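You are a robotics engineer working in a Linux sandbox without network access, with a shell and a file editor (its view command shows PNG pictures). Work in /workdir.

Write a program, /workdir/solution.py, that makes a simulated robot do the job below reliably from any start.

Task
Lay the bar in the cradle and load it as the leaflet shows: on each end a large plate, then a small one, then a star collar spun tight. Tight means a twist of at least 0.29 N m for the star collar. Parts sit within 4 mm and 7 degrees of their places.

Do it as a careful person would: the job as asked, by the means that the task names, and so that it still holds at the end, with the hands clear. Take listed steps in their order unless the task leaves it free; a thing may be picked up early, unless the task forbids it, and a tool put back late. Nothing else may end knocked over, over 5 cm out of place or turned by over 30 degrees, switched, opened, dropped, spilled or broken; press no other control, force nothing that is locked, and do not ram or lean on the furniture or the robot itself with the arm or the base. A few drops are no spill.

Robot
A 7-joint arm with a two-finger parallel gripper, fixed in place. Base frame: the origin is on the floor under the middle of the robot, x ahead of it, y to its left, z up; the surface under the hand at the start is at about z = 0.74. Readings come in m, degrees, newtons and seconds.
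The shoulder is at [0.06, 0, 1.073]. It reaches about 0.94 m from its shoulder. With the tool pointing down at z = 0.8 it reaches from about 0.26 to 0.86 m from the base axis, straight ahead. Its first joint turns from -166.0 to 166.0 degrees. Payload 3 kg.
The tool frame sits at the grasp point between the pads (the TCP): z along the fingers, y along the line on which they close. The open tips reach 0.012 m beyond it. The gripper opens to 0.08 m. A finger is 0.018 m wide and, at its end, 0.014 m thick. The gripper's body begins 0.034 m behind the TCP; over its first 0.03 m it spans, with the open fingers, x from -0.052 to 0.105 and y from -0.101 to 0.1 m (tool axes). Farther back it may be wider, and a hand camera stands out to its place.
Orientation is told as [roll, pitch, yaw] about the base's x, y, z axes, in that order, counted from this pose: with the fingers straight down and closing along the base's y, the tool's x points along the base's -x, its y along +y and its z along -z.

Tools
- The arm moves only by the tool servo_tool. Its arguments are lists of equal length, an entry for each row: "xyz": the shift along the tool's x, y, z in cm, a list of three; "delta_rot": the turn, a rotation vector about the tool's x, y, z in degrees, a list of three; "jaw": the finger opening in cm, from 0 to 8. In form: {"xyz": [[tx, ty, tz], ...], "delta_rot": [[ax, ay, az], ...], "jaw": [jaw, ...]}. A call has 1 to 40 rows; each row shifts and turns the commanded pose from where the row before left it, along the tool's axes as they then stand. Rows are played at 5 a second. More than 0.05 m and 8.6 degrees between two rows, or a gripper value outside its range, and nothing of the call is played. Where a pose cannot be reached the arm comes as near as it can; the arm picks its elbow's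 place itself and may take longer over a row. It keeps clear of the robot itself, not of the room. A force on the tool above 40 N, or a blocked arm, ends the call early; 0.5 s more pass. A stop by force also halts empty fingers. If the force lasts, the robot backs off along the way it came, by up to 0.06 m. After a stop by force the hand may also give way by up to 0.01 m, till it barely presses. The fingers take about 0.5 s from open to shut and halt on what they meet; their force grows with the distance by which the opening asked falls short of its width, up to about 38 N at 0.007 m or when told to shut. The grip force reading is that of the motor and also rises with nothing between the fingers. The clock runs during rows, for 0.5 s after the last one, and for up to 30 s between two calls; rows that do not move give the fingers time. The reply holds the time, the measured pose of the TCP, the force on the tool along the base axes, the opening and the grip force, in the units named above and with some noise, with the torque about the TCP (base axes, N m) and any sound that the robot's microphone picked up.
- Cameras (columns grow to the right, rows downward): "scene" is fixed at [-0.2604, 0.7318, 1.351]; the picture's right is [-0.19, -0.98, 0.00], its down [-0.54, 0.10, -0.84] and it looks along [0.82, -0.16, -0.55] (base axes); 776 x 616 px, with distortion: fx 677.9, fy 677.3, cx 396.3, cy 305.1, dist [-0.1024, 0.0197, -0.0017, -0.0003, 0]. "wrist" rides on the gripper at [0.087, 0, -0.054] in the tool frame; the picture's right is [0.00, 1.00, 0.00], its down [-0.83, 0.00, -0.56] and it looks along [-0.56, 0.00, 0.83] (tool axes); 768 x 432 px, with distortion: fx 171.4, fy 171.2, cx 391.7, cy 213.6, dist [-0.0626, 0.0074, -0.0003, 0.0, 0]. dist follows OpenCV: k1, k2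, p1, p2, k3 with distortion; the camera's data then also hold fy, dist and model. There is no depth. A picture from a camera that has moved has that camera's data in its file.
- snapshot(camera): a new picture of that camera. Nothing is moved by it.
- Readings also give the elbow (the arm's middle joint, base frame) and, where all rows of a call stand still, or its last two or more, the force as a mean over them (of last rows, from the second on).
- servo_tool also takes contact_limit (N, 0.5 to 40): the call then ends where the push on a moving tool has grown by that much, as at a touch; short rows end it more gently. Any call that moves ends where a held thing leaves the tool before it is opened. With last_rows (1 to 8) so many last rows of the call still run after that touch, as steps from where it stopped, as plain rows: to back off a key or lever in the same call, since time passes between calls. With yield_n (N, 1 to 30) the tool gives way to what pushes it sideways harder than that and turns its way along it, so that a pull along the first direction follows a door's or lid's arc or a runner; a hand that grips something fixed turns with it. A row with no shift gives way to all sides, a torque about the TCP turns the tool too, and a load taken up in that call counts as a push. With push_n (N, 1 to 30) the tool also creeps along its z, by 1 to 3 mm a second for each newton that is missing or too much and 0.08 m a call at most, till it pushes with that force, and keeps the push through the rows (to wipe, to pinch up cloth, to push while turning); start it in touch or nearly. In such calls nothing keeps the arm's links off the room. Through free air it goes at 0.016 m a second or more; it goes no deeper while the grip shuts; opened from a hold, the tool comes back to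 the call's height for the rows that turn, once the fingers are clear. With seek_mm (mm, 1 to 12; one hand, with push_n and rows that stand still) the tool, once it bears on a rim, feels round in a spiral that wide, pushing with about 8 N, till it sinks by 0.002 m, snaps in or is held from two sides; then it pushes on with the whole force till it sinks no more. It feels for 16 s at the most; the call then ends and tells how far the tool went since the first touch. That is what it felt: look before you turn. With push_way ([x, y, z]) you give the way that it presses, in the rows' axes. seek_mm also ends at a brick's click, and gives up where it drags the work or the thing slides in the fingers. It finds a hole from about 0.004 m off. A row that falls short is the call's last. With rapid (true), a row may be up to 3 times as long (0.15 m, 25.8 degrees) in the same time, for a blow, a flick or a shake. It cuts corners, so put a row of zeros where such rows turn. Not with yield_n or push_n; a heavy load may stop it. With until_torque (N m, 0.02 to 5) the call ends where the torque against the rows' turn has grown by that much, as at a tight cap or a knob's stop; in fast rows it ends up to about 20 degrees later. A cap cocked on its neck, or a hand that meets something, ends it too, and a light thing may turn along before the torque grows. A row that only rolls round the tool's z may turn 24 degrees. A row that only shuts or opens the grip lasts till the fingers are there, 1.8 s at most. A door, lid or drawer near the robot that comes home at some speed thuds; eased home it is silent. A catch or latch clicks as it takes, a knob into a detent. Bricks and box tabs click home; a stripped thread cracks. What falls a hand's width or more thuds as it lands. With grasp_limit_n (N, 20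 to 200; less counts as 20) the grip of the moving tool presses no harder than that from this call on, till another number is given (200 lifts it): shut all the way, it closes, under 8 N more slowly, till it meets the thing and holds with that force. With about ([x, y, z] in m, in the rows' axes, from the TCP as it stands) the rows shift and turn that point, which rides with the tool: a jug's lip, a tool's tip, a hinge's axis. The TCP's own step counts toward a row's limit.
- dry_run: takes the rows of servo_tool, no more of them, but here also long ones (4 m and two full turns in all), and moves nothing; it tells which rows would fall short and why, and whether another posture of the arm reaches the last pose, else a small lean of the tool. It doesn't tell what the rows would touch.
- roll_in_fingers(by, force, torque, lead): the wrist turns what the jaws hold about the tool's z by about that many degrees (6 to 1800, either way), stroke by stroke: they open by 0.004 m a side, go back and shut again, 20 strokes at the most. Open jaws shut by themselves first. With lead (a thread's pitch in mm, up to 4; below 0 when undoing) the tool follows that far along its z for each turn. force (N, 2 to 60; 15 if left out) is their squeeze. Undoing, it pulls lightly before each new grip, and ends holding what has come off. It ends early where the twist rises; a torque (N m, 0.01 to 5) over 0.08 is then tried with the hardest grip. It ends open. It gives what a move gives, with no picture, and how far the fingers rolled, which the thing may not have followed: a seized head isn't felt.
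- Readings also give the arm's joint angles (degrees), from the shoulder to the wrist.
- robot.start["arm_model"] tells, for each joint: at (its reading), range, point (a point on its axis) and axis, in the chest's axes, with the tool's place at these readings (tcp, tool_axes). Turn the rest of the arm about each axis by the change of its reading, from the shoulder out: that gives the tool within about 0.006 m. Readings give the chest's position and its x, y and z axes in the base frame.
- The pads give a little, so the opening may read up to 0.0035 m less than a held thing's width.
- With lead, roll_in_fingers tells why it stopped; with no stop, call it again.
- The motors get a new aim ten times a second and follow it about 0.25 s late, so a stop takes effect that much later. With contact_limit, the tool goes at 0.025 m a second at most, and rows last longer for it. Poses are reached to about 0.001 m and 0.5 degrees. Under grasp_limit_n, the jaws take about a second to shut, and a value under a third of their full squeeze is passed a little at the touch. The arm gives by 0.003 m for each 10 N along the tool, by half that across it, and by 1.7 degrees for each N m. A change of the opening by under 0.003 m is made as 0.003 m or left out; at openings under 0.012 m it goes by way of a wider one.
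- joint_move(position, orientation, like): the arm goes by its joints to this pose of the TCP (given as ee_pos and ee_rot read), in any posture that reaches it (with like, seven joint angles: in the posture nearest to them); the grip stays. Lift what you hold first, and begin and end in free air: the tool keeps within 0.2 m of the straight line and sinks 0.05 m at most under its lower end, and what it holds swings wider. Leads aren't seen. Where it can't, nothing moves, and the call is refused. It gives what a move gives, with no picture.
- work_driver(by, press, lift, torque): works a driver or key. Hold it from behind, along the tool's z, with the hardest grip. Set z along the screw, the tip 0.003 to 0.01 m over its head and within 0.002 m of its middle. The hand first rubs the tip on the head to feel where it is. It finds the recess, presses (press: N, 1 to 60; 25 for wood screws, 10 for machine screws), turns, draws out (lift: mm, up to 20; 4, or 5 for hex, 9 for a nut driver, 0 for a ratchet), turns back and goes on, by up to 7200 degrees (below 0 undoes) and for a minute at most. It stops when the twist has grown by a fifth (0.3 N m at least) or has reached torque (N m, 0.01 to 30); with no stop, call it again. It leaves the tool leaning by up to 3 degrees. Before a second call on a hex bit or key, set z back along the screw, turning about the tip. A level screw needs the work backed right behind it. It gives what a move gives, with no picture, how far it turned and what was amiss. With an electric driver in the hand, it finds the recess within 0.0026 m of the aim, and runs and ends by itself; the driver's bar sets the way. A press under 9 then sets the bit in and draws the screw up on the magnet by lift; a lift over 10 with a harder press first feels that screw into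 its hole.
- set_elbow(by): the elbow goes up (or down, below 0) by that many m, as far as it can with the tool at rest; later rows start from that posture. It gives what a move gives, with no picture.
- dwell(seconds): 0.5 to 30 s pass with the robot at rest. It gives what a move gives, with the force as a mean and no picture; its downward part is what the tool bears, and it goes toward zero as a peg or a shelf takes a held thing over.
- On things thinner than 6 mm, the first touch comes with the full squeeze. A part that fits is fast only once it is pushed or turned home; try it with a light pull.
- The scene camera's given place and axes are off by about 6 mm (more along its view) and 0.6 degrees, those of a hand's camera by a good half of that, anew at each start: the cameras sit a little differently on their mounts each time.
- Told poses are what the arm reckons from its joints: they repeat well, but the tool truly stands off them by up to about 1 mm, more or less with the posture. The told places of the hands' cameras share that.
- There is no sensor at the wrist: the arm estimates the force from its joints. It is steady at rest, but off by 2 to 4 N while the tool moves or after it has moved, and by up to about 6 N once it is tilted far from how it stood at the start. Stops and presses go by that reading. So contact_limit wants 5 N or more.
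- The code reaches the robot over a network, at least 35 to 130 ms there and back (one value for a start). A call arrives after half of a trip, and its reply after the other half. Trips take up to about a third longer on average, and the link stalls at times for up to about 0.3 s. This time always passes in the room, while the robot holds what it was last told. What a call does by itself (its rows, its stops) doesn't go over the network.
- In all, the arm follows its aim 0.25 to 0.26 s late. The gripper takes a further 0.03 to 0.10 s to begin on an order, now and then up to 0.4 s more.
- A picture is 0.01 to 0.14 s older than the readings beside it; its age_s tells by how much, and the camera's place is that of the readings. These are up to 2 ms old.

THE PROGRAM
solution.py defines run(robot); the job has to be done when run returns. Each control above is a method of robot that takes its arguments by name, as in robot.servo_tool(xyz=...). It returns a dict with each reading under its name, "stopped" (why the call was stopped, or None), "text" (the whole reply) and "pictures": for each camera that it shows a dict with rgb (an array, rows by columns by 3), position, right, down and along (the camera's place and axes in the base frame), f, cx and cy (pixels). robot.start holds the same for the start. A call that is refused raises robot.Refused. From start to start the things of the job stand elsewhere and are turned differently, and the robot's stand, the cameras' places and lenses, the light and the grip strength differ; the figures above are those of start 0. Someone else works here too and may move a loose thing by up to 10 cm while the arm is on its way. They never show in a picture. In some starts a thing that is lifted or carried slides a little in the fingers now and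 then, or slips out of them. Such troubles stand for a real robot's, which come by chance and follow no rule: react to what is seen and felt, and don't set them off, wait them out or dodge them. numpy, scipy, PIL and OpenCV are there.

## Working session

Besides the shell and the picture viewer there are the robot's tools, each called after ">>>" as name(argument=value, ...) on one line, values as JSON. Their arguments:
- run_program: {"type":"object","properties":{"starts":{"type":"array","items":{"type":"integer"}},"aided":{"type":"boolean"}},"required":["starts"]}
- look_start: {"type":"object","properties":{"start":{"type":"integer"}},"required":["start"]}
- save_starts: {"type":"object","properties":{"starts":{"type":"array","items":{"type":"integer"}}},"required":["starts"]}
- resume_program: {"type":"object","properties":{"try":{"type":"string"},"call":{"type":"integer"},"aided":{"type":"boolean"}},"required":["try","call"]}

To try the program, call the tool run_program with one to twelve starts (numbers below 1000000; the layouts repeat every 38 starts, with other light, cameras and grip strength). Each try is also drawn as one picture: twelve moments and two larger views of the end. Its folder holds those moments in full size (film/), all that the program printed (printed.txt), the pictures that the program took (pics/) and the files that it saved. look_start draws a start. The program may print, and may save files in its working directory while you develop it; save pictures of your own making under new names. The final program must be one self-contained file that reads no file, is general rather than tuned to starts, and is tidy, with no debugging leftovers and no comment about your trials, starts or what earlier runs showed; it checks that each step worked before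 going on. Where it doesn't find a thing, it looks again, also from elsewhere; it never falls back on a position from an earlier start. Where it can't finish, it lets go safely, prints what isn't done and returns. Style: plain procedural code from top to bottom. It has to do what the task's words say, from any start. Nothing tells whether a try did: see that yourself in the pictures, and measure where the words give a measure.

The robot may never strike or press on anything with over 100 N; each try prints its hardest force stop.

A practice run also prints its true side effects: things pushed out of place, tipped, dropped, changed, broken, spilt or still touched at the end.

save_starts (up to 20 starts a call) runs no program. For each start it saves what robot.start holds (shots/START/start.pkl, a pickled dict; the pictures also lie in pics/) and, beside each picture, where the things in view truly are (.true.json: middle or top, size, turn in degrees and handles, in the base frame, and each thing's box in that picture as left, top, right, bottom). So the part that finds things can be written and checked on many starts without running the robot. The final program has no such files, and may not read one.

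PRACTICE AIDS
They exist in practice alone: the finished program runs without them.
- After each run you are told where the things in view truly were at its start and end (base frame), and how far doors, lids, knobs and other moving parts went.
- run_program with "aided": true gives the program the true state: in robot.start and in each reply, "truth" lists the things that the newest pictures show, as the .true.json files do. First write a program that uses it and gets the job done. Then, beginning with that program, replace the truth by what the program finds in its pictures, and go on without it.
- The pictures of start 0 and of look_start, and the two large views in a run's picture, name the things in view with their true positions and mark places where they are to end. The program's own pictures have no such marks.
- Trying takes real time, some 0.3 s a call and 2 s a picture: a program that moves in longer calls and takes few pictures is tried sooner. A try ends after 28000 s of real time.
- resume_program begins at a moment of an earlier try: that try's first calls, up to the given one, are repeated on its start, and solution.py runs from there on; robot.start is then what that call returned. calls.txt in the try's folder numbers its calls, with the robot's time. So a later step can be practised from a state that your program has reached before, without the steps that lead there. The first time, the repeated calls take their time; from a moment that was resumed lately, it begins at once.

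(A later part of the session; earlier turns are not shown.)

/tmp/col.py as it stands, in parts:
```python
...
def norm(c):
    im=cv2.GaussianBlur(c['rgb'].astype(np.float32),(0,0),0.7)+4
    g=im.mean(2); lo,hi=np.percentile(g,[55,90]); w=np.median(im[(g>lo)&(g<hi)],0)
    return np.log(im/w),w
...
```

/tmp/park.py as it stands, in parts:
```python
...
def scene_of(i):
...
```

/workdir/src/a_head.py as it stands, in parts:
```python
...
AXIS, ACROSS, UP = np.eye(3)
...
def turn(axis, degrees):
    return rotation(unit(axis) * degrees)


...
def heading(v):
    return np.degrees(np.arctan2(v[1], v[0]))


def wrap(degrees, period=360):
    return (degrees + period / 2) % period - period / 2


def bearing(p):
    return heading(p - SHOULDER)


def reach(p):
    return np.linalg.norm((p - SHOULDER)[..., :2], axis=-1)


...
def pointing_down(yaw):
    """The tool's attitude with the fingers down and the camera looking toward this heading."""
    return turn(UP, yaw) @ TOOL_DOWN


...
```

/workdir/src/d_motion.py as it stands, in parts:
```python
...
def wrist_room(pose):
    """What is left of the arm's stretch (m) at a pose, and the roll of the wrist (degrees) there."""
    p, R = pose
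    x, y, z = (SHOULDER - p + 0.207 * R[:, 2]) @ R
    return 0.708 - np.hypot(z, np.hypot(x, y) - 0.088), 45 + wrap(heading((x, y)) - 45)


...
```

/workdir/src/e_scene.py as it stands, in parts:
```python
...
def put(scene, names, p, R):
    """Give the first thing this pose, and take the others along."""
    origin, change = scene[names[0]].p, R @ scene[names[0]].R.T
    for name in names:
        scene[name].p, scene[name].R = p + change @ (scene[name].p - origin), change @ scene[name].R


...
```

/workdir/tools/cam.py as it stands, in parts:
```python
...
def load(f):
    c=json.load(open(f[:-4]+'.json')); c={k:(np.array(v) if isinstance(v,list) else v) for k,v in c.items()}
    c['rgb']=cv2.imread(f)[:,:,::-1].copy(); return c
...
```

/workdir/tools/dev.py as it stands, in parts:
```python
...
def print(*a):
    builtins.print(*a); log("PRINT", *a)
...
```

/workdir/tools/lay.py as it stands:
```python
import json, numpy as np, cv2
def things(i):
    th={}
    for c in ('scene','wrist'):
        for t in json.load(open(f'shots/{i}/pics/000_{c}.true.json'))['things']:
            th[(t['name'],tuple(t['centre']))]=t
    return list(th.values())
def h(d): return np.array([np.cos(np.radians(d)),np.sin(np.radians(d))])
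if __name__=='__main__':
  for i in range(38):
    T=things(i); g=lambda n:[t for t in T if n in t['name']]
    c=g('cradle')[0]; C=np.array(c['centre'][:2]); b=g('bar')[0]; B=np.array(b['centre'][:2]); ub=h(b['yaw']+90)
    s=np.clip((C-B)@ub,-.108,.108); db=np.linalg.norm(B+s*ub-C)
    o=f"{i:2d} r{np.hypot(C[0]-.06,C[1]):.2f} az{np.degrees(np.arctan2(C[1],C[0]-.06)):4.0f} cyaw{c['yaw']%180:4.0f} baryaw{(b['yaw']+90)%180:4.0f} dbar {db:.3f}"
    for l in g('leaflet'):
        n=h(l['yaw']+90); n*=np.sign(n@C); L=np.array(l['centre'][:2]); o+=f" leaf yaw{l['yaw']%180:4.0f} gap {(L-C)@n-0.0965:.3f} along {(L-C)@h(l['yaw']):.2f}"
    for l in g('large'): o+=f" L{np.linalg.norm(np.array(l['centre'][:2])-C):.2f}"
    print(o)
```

```bash
cd /workdir && sed -i 's|        scene\[name\].p, scene\[name\].R = p + change @ (scene\[name\].p - origin), change @ scene\[name\].R|        scene[name].p = p + change @ (scene[name].p - origin)\n        scene[name].R = Rotation.from_matrix(change @ scene[name].R).as_matrix()|' src/e_scene.py && cat > tools/ik.py <<'E'
import pickle,numpy as np
from scipy.spatial.transform import Rotation as Rot
from scipy.optimize import least_squares
M=pickle.load(open('shots/0/start.pkl','rb'))['arm_model']; AT=np.array(M['at']); RG=np.array(M['range']); PT=np.array(M['point']); AX=np.array(M['axis'])
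def fk(q):
    p=np.array(M['tcp']); R=np.array(M['tool_axes']).T
    for i in range(6,-1,-1):
        Q=Rot.from_rotvec(AX[i]*np.radians(q[i]-AT[i])).as_matrix(); p=PT[i]+Q@(p-PT[i]); R=Q@R
    return p+[0,0,1.073],R
def ik(p,R,seed,margin=3):
    def f(q):
        a,B=fk(q); return np.r_[(a-p)*1000,Rot.from_matrix(B.T@R).as_rotvec(degrees=True)*3,0.002*(q-seed)]
    r=least_squares(f,np.clip(seed,RG[:,0]+margin+.1,RG[:,1]-margin-.1),bounds=(RG[:,0]+margin,RG[:,1]-margin),max_nfev=60)
    return np.linalg.norm(r.fun[:6]),r.x
E
cat > /tmp/far.py <<'E'
exec(open('/tmp/park.py').read().split("if __name__")[0]); from ik import *
print(fk([46, 98, 64, 47, -52, 12, -209])[0])
for i in (17,5,4,20,2,18,7,30):
  sc=scene_of(i)
  for name in ('left collar','right collar'):
    t=sc[name]
    if reach(t.p)<0.83: continue
    az=bearing(t.p); print(i,name,'r %.3f a-az %.0f'%(reach(t.p),wrap(heading(t.R[:,0])-az)))
    for tilt,yaw in ((-20,0),(-25,0),(30,180),(40,180),(50,180)):
      o=[]
      for roll in (-10,0,10):
        R=turn(AXIS, roll) @ turn(UP, yaw) @ turn(ACROSS, tilt) @ pointing_down(0); pose=t.p+t.R@(-0.006*R[:,2]),t.R@R
        seeds=[[az,70,0,50,0,40,0]] if yaw==0 else [[az,70,0,50,0,20,-190],[az,70,0,50,0,20,110],[az,70,0,50,100,20,50],[az,70,0,50,-100,20,-100]]
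        res=[ik(*pose,np.array(s,float)) for s in seeds]
        o.append('wr%.0f '%(wrist_room(pose)[0]*1e3)+'/'.join('%.0f'%r[0] for r in res))
        if roll==0: b=min(res,key=lambda r:round(r[0]))[1].round().astype(int)
      print('   ',tilt,o,b.tolist())
E
time python /tmp/far.py
```

```text
[0.2977302  0.85046581 0.79515356]
17 left collar r 0.889 a-az 21
    -20 ['wr-32 17', 'wr-41 23', 'wr-52 31'] [71, 86, 8, 27, 0, 44, -25]
    -25 ['wr-22 9', 'wr-30 16', 'wr-40 23'] [70, 87, 11, 27, 0, 41, -27]
    30 ['wr-14 3/27/27/3', 'wr-21 9/30/30/9', 'wr-30 16/34/34/16'] [66, 89, 24, 27, -13, 37, -206]
    40 ['wr-4 0/7/7/0', 'wr-8 0/9/9/0', 'wr-14 5/14/14/5'] [59, 90, 39, 36, -27, 24, -206]
    50 ['wr-0 0/0/0/0', 'wr-1 0/0/0/0', 'wr-5 6/0/0/6'] [52, 95, 52, 42, -41, 13, -206]
5 left collar r 0.877 a-az 38
    -20 ['wr-21 8', 'wr-37 20', 'wr-57 33'] [69, 86, 14, 27, 0, 48, -44]
    -25 ['wr-13 1', 'wr-28 13', 'wr-46 26'] [68, 87, 18, 27, 0, 46, -47]
    30 ['wr-7 7/0/0/7', 'wr-20 19/9/9/19', 'wr-37 31/22/22/31'] [86, 93, -57, 28, 90, 54, 116]
    40 ['wr2 11/0/0/11', 'wr-8 21/0/0/21', 'wr-21 30/9/9/30'] [67, 84, 15, 37, 25, 34, 115]
    50 ['wr7 20/0/0/20', 'wr-0 28/0/0/28', 'wr-10 35/0/0/35'] [63, 81, 22, 44, 39, 26, 97]
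4 left collar r 0.863 a-az 44
    -20 ['wr-9 0', 'wr-28 12', 'wr-50 28'] [23, 86, 15, 27, 0, 52, -51]
    -25 ['wr-2 0', 'wr-20 6', 'wr-41 21'] [21, 87, 20, 27, 0, 50, -54]
    30 ['wr4 13/0/0/13', 'wr-12 25/1/1/25', 'wr-32 37/16/16/37'] [27, 86, -4, 27, 34, 50, 116]
    40 ['wr12 20/0/0/20', 'wr-1 29/0/0/29', 'wr-17 38/5/5/38'] [16, 80, 22, 45, 20, 34, 108]
    50 ['wr15 30/0/0/60', 'wr6 38/0/0/75', 'wr-7 44/0/0/90'] [13, 79, 26, 50, 36, 30, 91]
20 left collar r 0.857 a-az 15
    -20 ['wr-1 0', 'wr-7 0', 'wr-15 3'] [84, 79, 6, 39, 0, 43, -18]
    -25 ['wr9 0', 'wr4 0', 'wr-3 0'] [83, 74, 7, 50, 2, 31, -20]
    30 ['wr18 0/24/24/0', 'wr13 0/23/23/0', 'wr7 0/24/24/0'] [81, 72, 10, 57, 2, 23, -202]
    40 ['wr28 0/1/1/0', 'wr26 0/0/0/0', 'wr22 0/2/2/0'] [76, 73, 18, 64, -2, 7, -205]
    50 ['wr30 0/0/0/0', 'wr30 0/0/0/0', 'wr29 0/0/0/0'] [69, 77, 27, 66, -12, -5, -204]
2 left collar r 0.847 a-az 3
    -20 ['wr5 0', 'wr4 0', 'wr2 0'] [90, 73, 1, 51, 0, 36, -4]
    -25 ['wr16 0', 'wr15 0', 'wr13 0'] [90, 70, 2, 58, 0, 27, -4]
    30 ['wr25 0/42/42/0', 'wr24 0/37/37/0', 'wr23 0/34/34/0'] [91, 69, 1, 63, 3, 18, -186]
    40 ['wr37 0/19/19/0', 'wr36 0/14/14/0', 'wr35 0/11/11/0'] [89, 69, 3, 69, 3, 2, -188]
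    50 ['wr39 0/0/0/0', 'wr39 0/0/0/0', 'wr40 0/0/0/0'] [87, 72, 7, 70, 0, -12, -188]
18 left collar r 0.847 a-az 56
    -20 ['wr0 0', 'wr-23 9', 'wr-51 27'] [78, 85, 18, 27, 0, 57, -64]
    -25 ['wr5 0', 'wr-17 4', 'wr-43 22'] [76, 86, 23, 27, 0, 56, -67]
    30 ['wr9 37/0/0/80', 'wr-12 48/0/0/101', 'wr-36 59/17/17/59'] [74, 88, 27, 27, 1, 55, 110]
    40 ['wr14 45/0/0/75', 'wr-4 54/0/0/93', 'wr-25 62/10/10/112'] [72, 80, 20, 42, 25, 45, 96]
    50 ['wr15 56/0/0/73', 'wr0 63/0/0/89', 'wr-17 69/4/4/105'] [68, 80, 25, 46, 34, 43, 84]
7 left collar r 0.835 a-az 38
    -20 ['wr20 0', 'wr4 0', 'wr-16 3'] [79, 73, 15, 50, -1, 42, -44]
    -25 ['wr28 0', 'wr13 0', 'wr-6 0'] [75, 72, 20, 57, -1, 35, -47]
    30 ['wr34 0/0/0/0', 'wr20 0/0/0/0', 'wr4 10/0/0/10'] [53, 92, 68, 57, -66, 43, -206]
    40 ['wr42 0/0/0/0', 'wr32 4/0/0/4', 'wr19 13/0/0/13'] [71, 70, 24, 66, 22, 20, 109]
    50 ['wr47 5/0/0/33', 'wr39 13/0/0/48', 'wr30 21/0/0/63'] [64, 74, 36, 69, 31, 14, 92]
30 right collar r 0.840 a-az -55
    -20 ['wr-41 21', 'wr-14 2', 'wr9 0'] [32, 85, -18, 27, 0, 58, 63]
    -25 ['wr-34 15', 'wr-8 0', 'wr14 0'] [35, 81, -20, 38, -3, 51, 66]
    30 ['wr-26 11/116/116/11', 'wr-3 0/95/95/0', 'wr18 0/74/74/0'] [40, 79, -26, 45, -3, 46, -111]
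    40 ['wr-15 2/106/106/2', 'wr6 0/87/87/0', 'wr23 0/68/68/0'] [45, 78, -33, 52, -10, 39, -101]
    50 ['wr-6 0/99/99/0', 'wr10 0/82/82/0', 'wr24 0/66/66/0'] [52, 82, -44, 55, -10, 35, -93]
real	0m18.344s
user	0m18.377s
sys	0m0.080s
```

```bash
cd /workdir && cat build.sh && wc -l src/*.py && cat src/a_head.py src/b_models.py
```

```text
#!/bin/bash
# build.sh [dev [experiment.py]]
cd /workdir; cat src/*.py > solution.py
[ -n "$2" ] && cat $2 >> solution.py
[ -n "$1" ] && cat tools/dev.py >> solution.py
python -m py_compile solution.py && wc -l solution.py
   85 src/a_head.py
   30 src/b_models.py
  203 src/c_vision.py
  118 src/d_motion.py
  123 src/e_scene.py
  297 src/f_job.py
  856 total
"""Lay the dumbbell bar in its cradle, load the plates and spin the star collars tight."""
from types import SimpleNamespace

import cv2
import numpy as np
from scipy.ndimage import map_coordinates
from scipy.optimize import least_squares
from scipy.spatial.transform import Rotation

AXIS, ACROSS, UP = np.eye(3)
SIDES = (-1, 1)
TOOL_DOWN = np.diag([-1.0, 1.0, -1.0])
SHOULDER = np.array([0.06, 0.0, 1.073])
TABLE = 0.74
BAR_HEIGHT = 0.8245
HOVER = 0.895


class Trouble(Exception):
    """A step did not work."""


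# ---------------------------------------------------------------- geometry

def unit(v):
    return np.asarray(v, float) / np.linalg.norm(v)


def rotation(degrees):
    return Rotation.from_rotvec(degrees, degrees=True).as_matrix()


def turn(axis, degrees):
    return rotation(unit(axis) * degrees)


def swing(a, b):
    """The smallest turn from direction a to direction b, as a rotation vector in degrees."""
    axis = np.cross(a, b)
    size = np.linalg.norm(axis)
    return axis / max(size, 1e-9) * np.degrees(np.arctan2(size, a @ b))


def level(degrees):
    return np.array([np.cos(np.radians(degrees)), np.sin(np.radians(degrees)), 0.0])


def heading(v):
    return np.degrees(np.arctan2(v[1], v[0]))


def wrap(degrees, period=360):
    return (degrees + period / 2) % period - period / 2


def bearing(p):
    return heading(p - SHOULDER)


def reach(p):
    return np.linalg.norm((p - SHOULDER)[..., :2], axis=-1)


def at_height(p, z):
    return np.array([p[0], p[1], z])


def pointing_down(yaw):
    """The tool's attitude with the fingers down and the camera looking toward this heading."""
    return turn(UP, yaw) @ TOOL_DOWN


def box(x0, x1, y0, y1, z0, z1):
    return np.array([[x, y, z] for x in (x0, x1) for y in (y0, y1) for z in (z0, z1)])


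def lathe(radius, x0, x1, bevel=0.0):
    rings = [(x0, radius - bevel), (x1, radius - bevel)] + [(x0 + bevel, radius), (x1 - bevel, radius)] * (bevel > 0)
    return np.array([[x, *(r * level(a)[:2])] for x, r in rings for a in np.arange(0, 360, 7.5)])


def placed(solids, p, R=np.eye(3)):
    return [(material, p + corners @ R.T) for material, corners in solids]


# ---------------------------------------------------------------- shapes
# A shape is a list of convex solids, each with its material. Its x runs along the bar or the bore.

PRONG = ((0.0147, 0.07), (0.024, 0.07), (0.024, 0.096), (0.019, 0.096), (0.0147, 0.089))
LOBE = [(0, 0)] + [(0.0231 + 0.003 * np.cos(np.radians(6 * a))) * level(a)[:2] for a in range(-30, 31, 5)]
CRADLE = ([("green", box(-0.065, 0.065, -0.08, 0.08, 0, 0.0102))]
          + [("green", box(s * 0.042, s * 0.0537, -0.024, 0.024, 0.01, 0.07)) for s in SIDES]
          + [("green", np.array([[s * x, t * y, z] for x in (0.042, 0.0537) for y, z in PRONG]))
             for s in SIDES for t in SIDES])
BAR = ([("black", lathe(0.0139, -0.0558, 0.0558))]
       + [("chrome", lathe(0.0218, s * 0.0558, s * 0.0612)) for s in SIDES]
       + [("chrome", lathe(0.0118, s * 0.0612, s * 0.1078)) for s in SIDES])
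LARGE = [("teal", lathe(0.046, -0.0065, 0.0065, bevel=0.0015))]
SMALL = [("orange", lathe(0.0365, -0.006, 0.006, bevel=0.0015))]
COLLAR = ([("chrome", np.array([[x, y, z] for x in (-0.0062, 0.0062) for y, z in LOBE]) @ turn(AXIS, a))
           for a in range(0, 360, 60)] + [("chrome", lathe(0.0175, -0.009, 0.009))])
STAND = ([("wood", box(-0.08, 0.08, -0.045, 0.045, 0, 0.006))]
         + [("wood", box(x - 0.003, x + 0.003, -0.04, 0.04, 0.006, 0.022))
            for x in (-0.062, -0.042, -0.0095, 0.0092, 0.039, 0.0645)])
HAND = [box(-0.02, 0.02, -0.1, 0.1, -0.05, -0.034), box(-0.032, 0.032, -0.1, 0.1, -0.1, -0.05),
        box(0.02, 0.105, -0.03, 0.03, -0.1, -0.034), box(-0.055, 0.055, -0.055, 0.055, -0.27, -0.064)]
PADS = np.array([[-0.0006, s * 0.0455, 0.0026] for s in SIDES])
HEADINGS = [turn(UP, a) for a in range(0, 360, 10)]

# Where the parts stand in a stand, how far from the bar's middle they belong, and the thread's pitch.
SLOTS = {"large plate": np.array([-0.052, 0, 0.054]), "small plate": np.array([0, 0, 0.044]),
         "collar": np.array([0.052, 0, 0.032])}
SEATS = {"large plate": 0.0675, "small plate": 0.08, "collar": 0.0948}
PITCH = 0.002
TRIES = [(0, 0.0003)] * 2 + [(r * level(a))[:2] for r in (0.0022, 0.004) for a in range(90, 450, 60)]
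```

```bash
cd /workdir && cat src/c_vision.py src/d_motion.py
```

```text
# ---------------------------------------------------------------- seeing

def ramp(x, zero, one):
    return np.clip((x - zero) / (one - zero), 0, 1)


def make_view(picture, shift=np.zeros(3)):
    """A picture with its camera, moved by shift along its own axes, and a map of each material's colour."""
    rgb = picture["rgb"].astype(np.float32) + 4
    grey = rgb.mean(2)
    low, high = np.percentile(grey, [55, 90])
    rgb /= np.median(rgb[(grey >= low) & (grey <= high)], 0)
    log = np.log(cv2.GaussianBlur(rgb, (0, 0), 0.9))
    red, blue, light = log[..., 0] - log[..., 1], log[..., 2] - log[..., 1], log[..., 1]
    neutral = ramp(blue, -0.13, -0.07) * ramp(red, 0.11, 0.06)
    maps = {
        "teal": ramp(red, -0.2, -0.32),
        "orange": ramp(red, 0.26, 0.36),
        "green": ramp(red, -0.05, -0.1) * ramp(red, -0.32, -0.22) * ramp(light, -0.1, -0.25),
        "black": ramp(light, -0.55, -0.8) * ramp(red, -0.12, -0.07) * neutral,
        "wood": ramp(blue, -0.07, -0.13) * ramp(red, 0.36, 0.26) * ramp(light, -0.25, -0.45),
    }
    axes = np.array([picture["right"], picture["down"], picture["along"]])
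    return {"eye": np.array(picture["position"]) + shift @ axes, "axes": axes, "picture": picture, "maps": maps,
            "rgb": cv2.GaussianBlur(rgb, (0, 0), 0.6), "last_row": 325 if picture["f"] < 400 else grey.shape[0],
            "fingers": []}


def project(view, points):
    lens = view["picture"]
    q = (points - view["eye"]) @ view["axes"].T
    depth = np.maximum(q[..., 2], 1e-3)
    x, y = q[..., 0] / depth, q[..., 1] / depth
    k1, k2, p1, p2, k3 = lens["dist"]
    r2 = x * x + y * y
    gain = 1 + r2 * (k1 + r2 * (k2 + r2 * k3))
    pixels = np.stack([lens["f"] * (x * gain + 2 * p1 * x * y + p2 * (r2 + 2 * x * x)) + lens["cx"],
                       lens["fy"] * (y * gain + p1 * (r2 + 2 * y * y) + 2 * p2 * x * y) + lens["cy"]], -1)
    return np.where((r2 < 7)[..., None], pixels, -1.0)


def in_view(view, pixels):
    return (pixels > 1).all(-1) & (pixels < [view["rgb"].shape[1] - 2, view["last_row"] - 2]).all(-1)


def sample(image, pixels):
    return map_coordinates(image, [pixels[..., 1], pixels[..., 0]], order=1, mode="nearest")


def camera_shift(pictures, p, R):
    """How far the wrist camera is off its told place, from where the open pads show. p, R: the last tool pose."""
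    grey = np.max([g / np.median(g) for g in (picture["rgb"].mean(2) for picture in pictures)], 0)
    seen = []
    for left in (260, 395):
        part = cv2.GaussianBlur(grey, (0, 0), 0.6)[240:325, left:left + 135]
        square = np.ones((5, 5))
        dark = cv2.morphologyEx((part < 0.62).astype(np.uint8), cv2.MORPH_OPEN, square)
        count, labels, stats, _ = cv2.connectedComponentsWithStats(dark)
        if count < 2:
            raise Trouble("the finger pads do not show")
        pad = labels == 1 + stats[1:, cv2.CC_STAT_AREA].argmax()
        black, white = np.median(part[pad]), np.maximum(cv2.dilate(part, square), 0.7)
        weight = cv2.dilate(pad.astype(np.uint8), square) * ramp((part - black) / (white - black), 0.7, 0.3)
        rows, columns = np.indices(part.shape)
        seen += [left + np.average(columns, weights=weight), 240 + np.average(rows, weights=weight)]
    view = make_view(pictures[-1])
    return least_squares(lambda shift: project(view, p + PADS @ R.T - shift @ view["axes"]).ravel() - seen,
                         np.zeros(3), x_scale=1e-3).x


def silhouettes(view, solids):
    """For each solid in front of the camera: its material, rim corners, their flat image, and its distance."""
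    found = []
    for material, corners in solids:
        q = (corners - view["eye"]) @ view["axes"].T
        if q[:, 2].min() > 0.01:
            flat = view["picture"]["f"] * q[:, :2] / q[:, 2:]
            ring = cv2.convexHull(flat.astype(np.float32), returnPoints=False).ravel()
            ring = np.append(ring, ring[0])
            found.append((material, corners[ring], flat[ring], np.linalg.norm(q.mean(0))))
    return found


def outline(view, solids, others=()):
    """Points on the visible rim of the solids, with their pixel normals, material by material."""
    own = silhouettes(view, solids)
    covers = own + silhouettes(view, list(others) + view["fingers"])
    found = []
    for material, corners, flat, _ in own:
        run = np.append(0, np.cumsum(np.linalg.norm(np.diff(flat, axis=0), axis=1)))
        marks = np.linspace(0, run[-1], int(np.clip(run[-1] / 2.5, 12, 150)), endpoint=False) + 0.3
        points, ahead = (np.stack([np.interp(m, run, c) for c in corners.T], 1) for m in (marks, marks + 0.05))
        q = (points - view["eye"]) @ view["axes"].T
        spots = view["picture"]["f"] * q[:, :2] / q[:, 2:]
        pixels = project(view, points)
        keep = in_view(view, pixels) & (points[:, 2] > TABLE + 0.004)
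        low, high = flat.min(0), flat.max(0)
        for other, _, rim, distance in covers:
            if rim is not flat and (rim.min(0) < high).all() and (rim.max(0) > low).all():
                side = np.diff(rim, axis=0)
                inward = np.stack([-side[:, 1], side[:, 0]], 1) / (np.linalg.norm(side, axis=1)[:, None] + 1e-9)
                covered = (spots @ inward.T - (rim[:-1] * inward).sum(1)).min(1) > -1.0
                keep &= ~(covered & ((other == material) | (distance < np.linalg.norm(q, axis=1))))
        tangent = project(view, ahead) - pixels
        normal = np.stack([tangent[:, 1], -tangent[:, 0]], 1) / (np.linalg.norm(tangent, axis=1)[:, None] + 1e-12)
        found.append((material, points[keep], normal[keep]))
    return found


def edge_offsets(view, material, pixels, normals, span):
    """How far along each normal the material's edge lies, and how clear that edge is."""
    steps = np.arange(-span - 3, span + 3.01, 0.5)
    line = pixels[:, None] + steps[None, :, None] * normals[:, None]
    colour = np.stack([sample(view["rgb"][..., k], line) for k in range(3)], -1)
    slope = np.linalg.norm(colour[:, 7:-5] - colour[:, 5:-7], axis=-1)
    clear = np.zeros_like(slope)
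    clear[:, 1:-1] = (slope[:, 1:-1] >= slope[:, :-2]) & (slope[:, 1:-1] > slope[:, 2:])
    clear *= ramp(slope, 0.015, 0.08)
    if material in view["maps"]:
        member = sample(view["maps"][material], line)
        clear *= np.maximum(member[:, :-12], member[:, 2:-10]) * (1 - 0.8 * member[:, 12:])
    best = (clear * (0.2 + slope) * np.exp(-0.7 * (steps[6:-6] / span) ** 2)).argmax(1).clip(1, slope.shape[1] - 2)
    a, b, c = (slope[np.arange(len(best)), best + k] for k in (-1, 0, 1))
    fine = np.clip(0.25 * (a - c) / np.minimum(a - 2 * b + c, -1e-6), -0.25, 0.25)
    return steps[6:-6][best] + fine, clear[np.arange(len(best)), best]


def fit(views, shape, p, R, freedom, others=(), spans=(10, 8, 6, 4, 3, 2, 2)):
    """Move a shape onto the edges in the views. Gives the share of its rim that was seen there, and its pose.

    freedom is the doubt in the first guess along (mm) and about (degrees) the shape's own axes."""
    scale = np.array(freedom, float) * np.repeat([0.001, np.pi / 180], 3)
    state, share = np.zeros(6), 0.0
    for span in spans:
        slopes, errors, weights = [np.zeros((0, 6))], [[]], [[]]
        for view in views:
            for material, points, normals in outline(view, placed(shape, p, R), others):
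                pixels = project(view, points)
                offset, clear = edge_offsets(view, material, pixels, normals, span)
                moves = list(R.T) + [np.cross(axis, points - p) for axis in R.T]
                slopes.append(np.stack([((project(view, points + 1e-5 * m) - pixels) * normals).sum(1) / 1e-5
                                        for m in moves], 1) * scale)
                errors.append(offset)
                weights.append(clear)
        slopes, errors, weights = (np.concatenate(x) for x in (slopes, errors, weights))
        if len(errors) < 10:
            return 0.0, p, R
        step = np.zeros(6)
        for spread in np.geomspace(span, 0.25 * span, 6):
            w = weights / (1 + ((errors - slopes @ step) / spread) ** 2) ** 2
            step = np.linalg.solve(slopes.T @ (slopes * w[:, None]) + 4 * np.eye(6),
                                   slopes.T @ (w * errors) - 4 * state)
        state += step
        p, R = p + R @ (step * scale)[:3], R @ Rotation.from_rotvec((step * scale)[3:]).as_matrix()
        share = np.mean((weights > 0.25) & (abs(errors - slopes @ step) < 1.0))
    return share, p, R


def contrast(view, shape, spots, R):
    """For each spot: the sum over the shape's rim of its colour just inside less just outside, and the count."""
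    middle = spots.mean(0)
    margin = max(2.0, 0.005 * view["picture"]["f"] / np.linalg.norm(middle - view["eye"]))
    total, count = np.zeros(len(spots)), 0
    for material, points, normals in outline(view, placed(shape, middle, R)):
        if material in view["maps"]:
            pixels = project(view, spots[:, None] + points[::3] - middle)
            inside, outside = (sample(view["maps"][material], pixels + s * margin * normals[::3]) for s in SIDES)
            total, count = total + (inside - outside).sum(1), count + pixels.shape[1]
    return total, count


def search(views, shape, centre, radius, attitudes, count=4):
    """The likeliest poses of a shape about a centre and at its height, by colour alone, best first."""
    size = np.ptp(shape[0][1], axis=0).max()
    steps = np.arange(-radius - size, radius + size, 0.006)
    grid = centre + np.stack(np.meshgrid(steps, steps, [0.0]), -1)[:, :, 0]
    pixels = [project(view, grid) for view in views]
    seen = np.array([in_view(view, px) for view, px in zip(views, pixels)])
    colour = np.array([sample(view["maps"][shape[0][0]], px) for view, px in zip(views, pixels)])
    agreed = ((colour * seen).sum(0) / np.maximum(seen.sum(0), min(2, len(views)))) ** 2
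    rough = cv2.GaussianBlur(agreed, (0, 0), 2.5) - cv2.GaussianBlur(agreed, (0, 0), size / 0.012)
    rough[(np.linalg.norm(grid - centre, axis=-1) > radius) | (reach(grid) > 0.93)] = -1
    found = []
    for _ in range(count):
        distance = np.linalg.norm(grid - grid.reshape(-1, 3)[rough.argmax()], axis=-1)
        spots, scores = grid[distance < 0.5 * size], []
        for R in attitudes:
            totals, counts = zip(*(contrast(view, shape, spots, R) for view in views))
            scores.append(sum(totals) / max(sum(counts), 15))
        k, n = np.unravel_index(np.argmax(scores), np.shape(scores))
        rough[(distance < 0.4 * size) | (np.linalg.norm(grid - spots[n], axis=-1) < 0.7 * size)] = -1
        found.append((scores[k][n], spots[n], attitudes[k]))
    found.sort(key=lambda f: -f[0])
    return [f for i, f in enumerate(found) if all(np.linalg.norm(f[1] - g[1]) > 0.7 * size for g in found[:i])]


def find(views, shape, centre, radius, attitudes=HEADINGS, count=4):
    """Poses of a shape that stands on the table, found by colour and borne out by its edges, best first."""
    found = [fit(views, shape, p, R, (6, 6, 0.01, 0.01, 0.01, 6), spans=(6, 5, 4, 3, 2, 2))
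             for score, p, R in search(views, shape, centre, radius, attitudes, count) if score > 0.2]
    return sorted((f for f in found if f[0] > 0.35), key=lambda f: -f[0])


# ---------------------------------------------------------------- moving
# A pose is a pair of a point and a rotation matrix. The scene maps names to things, each with its shape,
# its pose (p, R) and what it is on: a stand, the cradle, the hand, or None for the table.

def tool_pose(reading):
    R = Rotation.from_euler("xyz", reading["ee_rot"], degrees=True).as_matrix() @ TOOL_DOWN
    return np.array(reading["ee_pos"]), R


def shifted(pose, by):
    return pose[0] + by, pose[1]


def move(arm, *poses, jaw=None, step=0.03, rest=0, **options):
    """Go through the poses in straight lines, then rest. False where the arm was stopped or fell short."""
    arm.jaw = arm.jaw if jaw is None else jaw
    (p, R), rows = arm.aim, []
    for goal, attitude in poses:
        angle = np.degrees(Rotation.from_matrix(R.T @ attitude).magnitude())
        for left in range(int(max(np.linalg.norm(goal - p) / step, angle / 7.6)) + 1, 0, -1):
            shift = np.round(100 * R.T @ (goal - p) / left, 2)
            spin = np.round(Rotation.from_matrix(R.T @ attitude).as_rotvec(degrees=True) / left, 2)
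            rows.append((shift.tolist(), spin.tolist()))
            p, R = p + R @ shift / 100, R @ rotation(spin)
    rows += [([0, 0, 0], [0, 0, 0])] * rest
    arm.aim = p, R
    for first in range(0, len(rows), 40):
        xyz, spins = map(list, zip(*rows[first:first + 40]))
        arm.reading = arm.robot.servo_tool(xyz=xyz, delta_rot=spins, jaw=[100 * arm.jaw] * len(xyz), **options)
        if arm.reading["stopped"] or "out of reach" in arm.reading["text"]:
            arm.aim = tool_pose(arm.reading)
            return False
    return True


def grip(arm, opening):
    move(arm, jaw=opening, rest=2)
    return arm.reading["width"]


def settle(arm, pose, **options):
    """Go to a pose in free air and take out what the readings show to be left over."""
    for _ in range(2):
        arrived = move(arm, pose, rest=1, **options)
        arm.aim = tool_pose(arm.reading)
        if not arrived:
            return False
    return True


def shortfall(arm, pose, direction):
    return (pose[0] - tool_pose(arm.reading)[0]) @ direction


def wrist_room(pose):
    """What is left of the arm's stretch (m) at a pose, and the roll of the wrist (degrees) there."""
    p, R = pose
    x, y, z = (SHOULDER - p + 0.207 * R[:, 2]) @ R
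    return 0.708 - np.hypot(z, np.hypot(x, y) - 0.088), 45 + wrap(heading((x, y)) - 45)


def corners_of(scene, but=()):
    return np.vstack([t.p + corners @ t.R.T for name, t in scene.items() if t.on != "hand" and name not in but
                      for _, corners in t.shape] + [np.zeros(3)])


def clearance(points, pose, bodies):
    """The least gap between bodies that ride with the tool, each taken as a box, and the points or the table."""
    p, R = pose
    local = (points - p) @ R
    gaps = [np.linalg.norm(local - local.clip(body.min(0), body.max(0)), axis=1).min() for body in bodies]
    return min(gaps + [(p[2] + body @ R[2]).min() - TABLE for body in bodies])


def choose(scene, name, grips):
    """Of grips (cost, pose in the thing's own axes) the cheapest that is in reach and clear of other things."""
    thing, points = scene[name], corners_of(scene, but=[name])

    def merit(choice):
        cost, (p, R) = choice
        pose = thing.p + thing.R @ p, thing.R @ R
        stretch, roll = wrist_room(pose)
        fault = min(0, stretch, (150 - abs(roll - 45)) / 1000, clearance(points, pose, HAND) - 0.006)
        return 1e4 * fault - cost - 0.02 * abs(roll - 20)

    return max(grips, key=merit)[1]


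def way(start, goal):
    """Poses from one to the other, with the wrist turning the way round that its joint allows."""
    ends = []
    for p, R in (start, goal):
        lean = swing(-UP, R[:, 2])
        yaw = heading(-rotation(-lean) @ R[:, 0])
        ends.append(np.array([*p, *lean, bearing(p) + 45 + wrap(yaw - bearing(p) - 45)]))
    change = ends[1] - ends[0]
    count = int(max(np.linalg.norm(change[:3]) / 0.028, np.linalg.norm(change[3:]) / 7)) + 2
    return [(x[:3], rotation(x[3:6]) @ pointing_down(x[6])) for x in np.linspace(*ends, count)]


def travel(arm, scene, goal, jaw=None):
    """Go to a pose by the lowest way that keeps the hand and its load clear of everything."""
    half = max(arm.reading["width"], jaw or 0) / 2 + 0.02
    bodies = HAND + [box(-0.01, 0.01, -half, half, -0.034, 0.012)]
    for thing in scene.values():
        if thing.on == "hand":
            bodies += [corners for _, corners in placed(thing.shape, *arm.hold)]
    points = corners_of(scene)
    wanted = min(0.015, clearance(points, arm.aim, bodies), clearance(points, goal, bodies)) - 0.002
    for lift in np.arange(0, 0.15, 0.02):
        poses = way(shifted(arm.aim, lift * UP), shifted(goal, lift * UP))
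        if min(clearance(points, pose, bodies) for pose in poses) > max(wanted, 0.004):
            break
    if not move(arm, *poses, goal, jaw=jaw, rest=1):
        raise Trouble(arm.reading["stopped"] or "the place is out of reach")
    arm.aim = tool_pose(arm.reading)
```

```bash
cd /workdir && cat src/e_scene.py
```

```text
# ---------------------------------------------------------------- keeping track of things

def look(arm):
    view = make_view(arm.robot.snapshot(camera="wrist")["pictures"]["wrist"], arm.shift)
    half = arm.reading["width"] / 2
    fingers = [("finger", box(-0.01, 0.01, s * half, s * (half + 0.018), -0.034, 0.012)) for s in SIDES]
    view["fingers"] = placed(fingers, *tool_pose(arm.reading))
    return view


def with_load(scene, base):
    return [base] + [name for name, thing in scene.items() if thing.on == base]


def joint_shape(scene, names):
    """The things as one shape, in the axes of the first."""
    first = scene[names[0]]
    return [solid for name in names
            for solid in placed(scene[name].shape, (scene[name].p - first.p) @ first.R, first.R.T @ scene[name].R)]


def put(scene, names, p, R):
    """Give the first thing this pose, and take the others along."""
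    origin, change = scene[names[0]].p, R @ scene[names[0]].R.T
    for name in names:
        scene[name].p = p + change @ (scene[name].p - origin)
        scene[name].R = Rotation.from_matrix(change @ scene[name].R).as_matrix()


def measure(views, scene, names, freedom, least=0.35, **options):
    """Fit things that move as one, and note their new pose if enough of their rim was seen."""
    others = [solid for name, t in scene.items() if name not in names for solid in placed(t.shape, t.p, t.R)]
    first = scene[names[0]]
    share, p, R = fit(views, joint_shape(scene, names), first.p, first.R, freedom, others, **options)
    if share > least:
        put(scene, names, p, R)
    return share > least


def lookouts(centre):
    """Poses from which the wrist camera sees the table about a place, from three sides."""
    az = bearing(centre)
    middle = at_height(SHOULDER + level(az) * np.clip(reach(centre) - 0.12, 0.45, 0.68), 1.0)
    return [(middle + level(az + 90) * 0.1 * s, pointing_down(az + 50 * s)) for s in (-1, 0, 1)]


def look_round(arm, scene, centre):
    views = []
    for pose in lookouts(centre):
        travel(arm, scene, pose)
        views.append(look(arm))
    return views


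def locate(arm, scene, base):
    """Bring up to date the place of a thing on the table and its load. Where it has gone, look round for it."""
    names, thing = with_load(scene, base), scene[base]
    views = [look(arm)]
    if measure(views, scene, names, (4, 4, 0, 0, 0, 3), least=0.5):
        return views
    attitudes = [turn(UP, a) @ thing.R for a in range(-60, 61, 10)]
    found = find(views, joint_shape(scene, names), thing.p, 0.14, attitudes)
    if not found:
        views = look_round(arm, scene, thing.p)
        found = find(views, joint_shape(scene, names), thing.p, 0.25, attitudes, count=6)
    if not found:
        raise Trouble(f"the {base} was not found")
    put(scene, names, *found[0][1:])
    return views


def hover(arm, scene, name, grips, opening):
    """Hold the hand over a thing, freshly measured from there. Gives the pose in which to take it."""
    thing = scene[name]
    for _ in range(5):
        p, R = choose(scene, name, grips)
        above = at_height(thing.p + thing.R @ p, HOVER), thing.R @ R
        travel(arm, scene, above, jaw=opening)
        views = locate(arm, scene, thing.on or name)
        if thing.on and not measure(views, scene, [name], (1, 3, 0, 5, 0, 2), spans=(6, 4, 3, 2, 2)):
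            raise Trouble(f"the {name} is not in its place")
        if len(views) == 1 and np.linalg.norm((thing.p + thing.R @ p - above[0])[:2]) < 0.015:
            return thing.p + thing.R @ p, thing.R @ R
    raise Trouble(f"the {name} could not be pinned down")


def survey(arm):
    """Find the cradle, the bar and the two stands with their parts, and set the wrist camera right."""
    scene, pictures = {}, dict(arm.robot.start["pictures"])
    first = pictures["wrist"]
    for attempt in range(4):
        views = [make_view(picture) for picture in pictures.values()]
        score, centre, _ = search(views, CRADLE, np.array([0.4, 0.2, TABLE]), 0.8, HEADINGS[:18], count=6)[0]
        if score > 0.28:
            break
        p = at_height(arm.aim[0], 1.1)
        travel(arm, scene, (p, pointing_down(bearing(p) + 60 * (attempt - 1))))
        pictures = {camera: arm.robot.snapshot(camera=camera)["pictures"][camera] for camera in pictures}
    else:
        raise Trouble("the cradle was not found")
    pictures = [view["picture"] for view in look_round(arm, scene, centre)]
    arm.shift = camera_shift([first] + pictures, *tool_pose(arm.reading))
    views = [make_view(picture, arm.shift) for picture in pictures]
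    loaded = LARGE + placed(SMALL, SLOTS["small plate"] - SLOTS["large plate"]) + placed(STAND, -SLOTS["large plate"])
    for aside in (-0.12, 0.12, None):
        cradles = find(views, CRADLE, centre, 0.15, HEADINGS[:18])
        bars = find(views, BAR, at_height(centre, 0.762), 0.35, HEADINGS[:18], count=6)
        stands = find(views, loaded, centre + SLOTS["large plate"][2] * UP, 0.55)[:2]
        if cradles and bars and bars[0][0] > 0.45 and len(stands) == 2:
            break
        if aside is None:
            raise Trouble("the cradle, the bar and both stands were not all found")
        views = look_round(arm, scene, centre + aside * level(bearing(centre) + 90))
    scene["cradle"] = SimpleNamespace(shape=CRADLE, p=cradles[0][1], R=cradles[0][2], on=None)
    scene["bar"] = SimpleNamespace(shape=BAR, p=bars[0][1], R=bars[0][2], on=None)
    for side, (_, p, R) in zip(("right", "left"), sorted(stands, key=lambda stand: bearing(stand[1]))):
        p = p - R @ SLOTS["large plate"]
        scene[f"{side} stand"] = SimpleNamespace(shape=STAND, p=p, R=R, on=None)
        for kind, shape in (("large plate", LARGE), ("small plate", SMALL), ("collar", COLLAR)):
            scene[f"{side} {kind}"] = SimpleNamespace(shape=shape, p=p + R @ SLOTS[kind], R=R, on=f"{side} stand")
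    return scene
```

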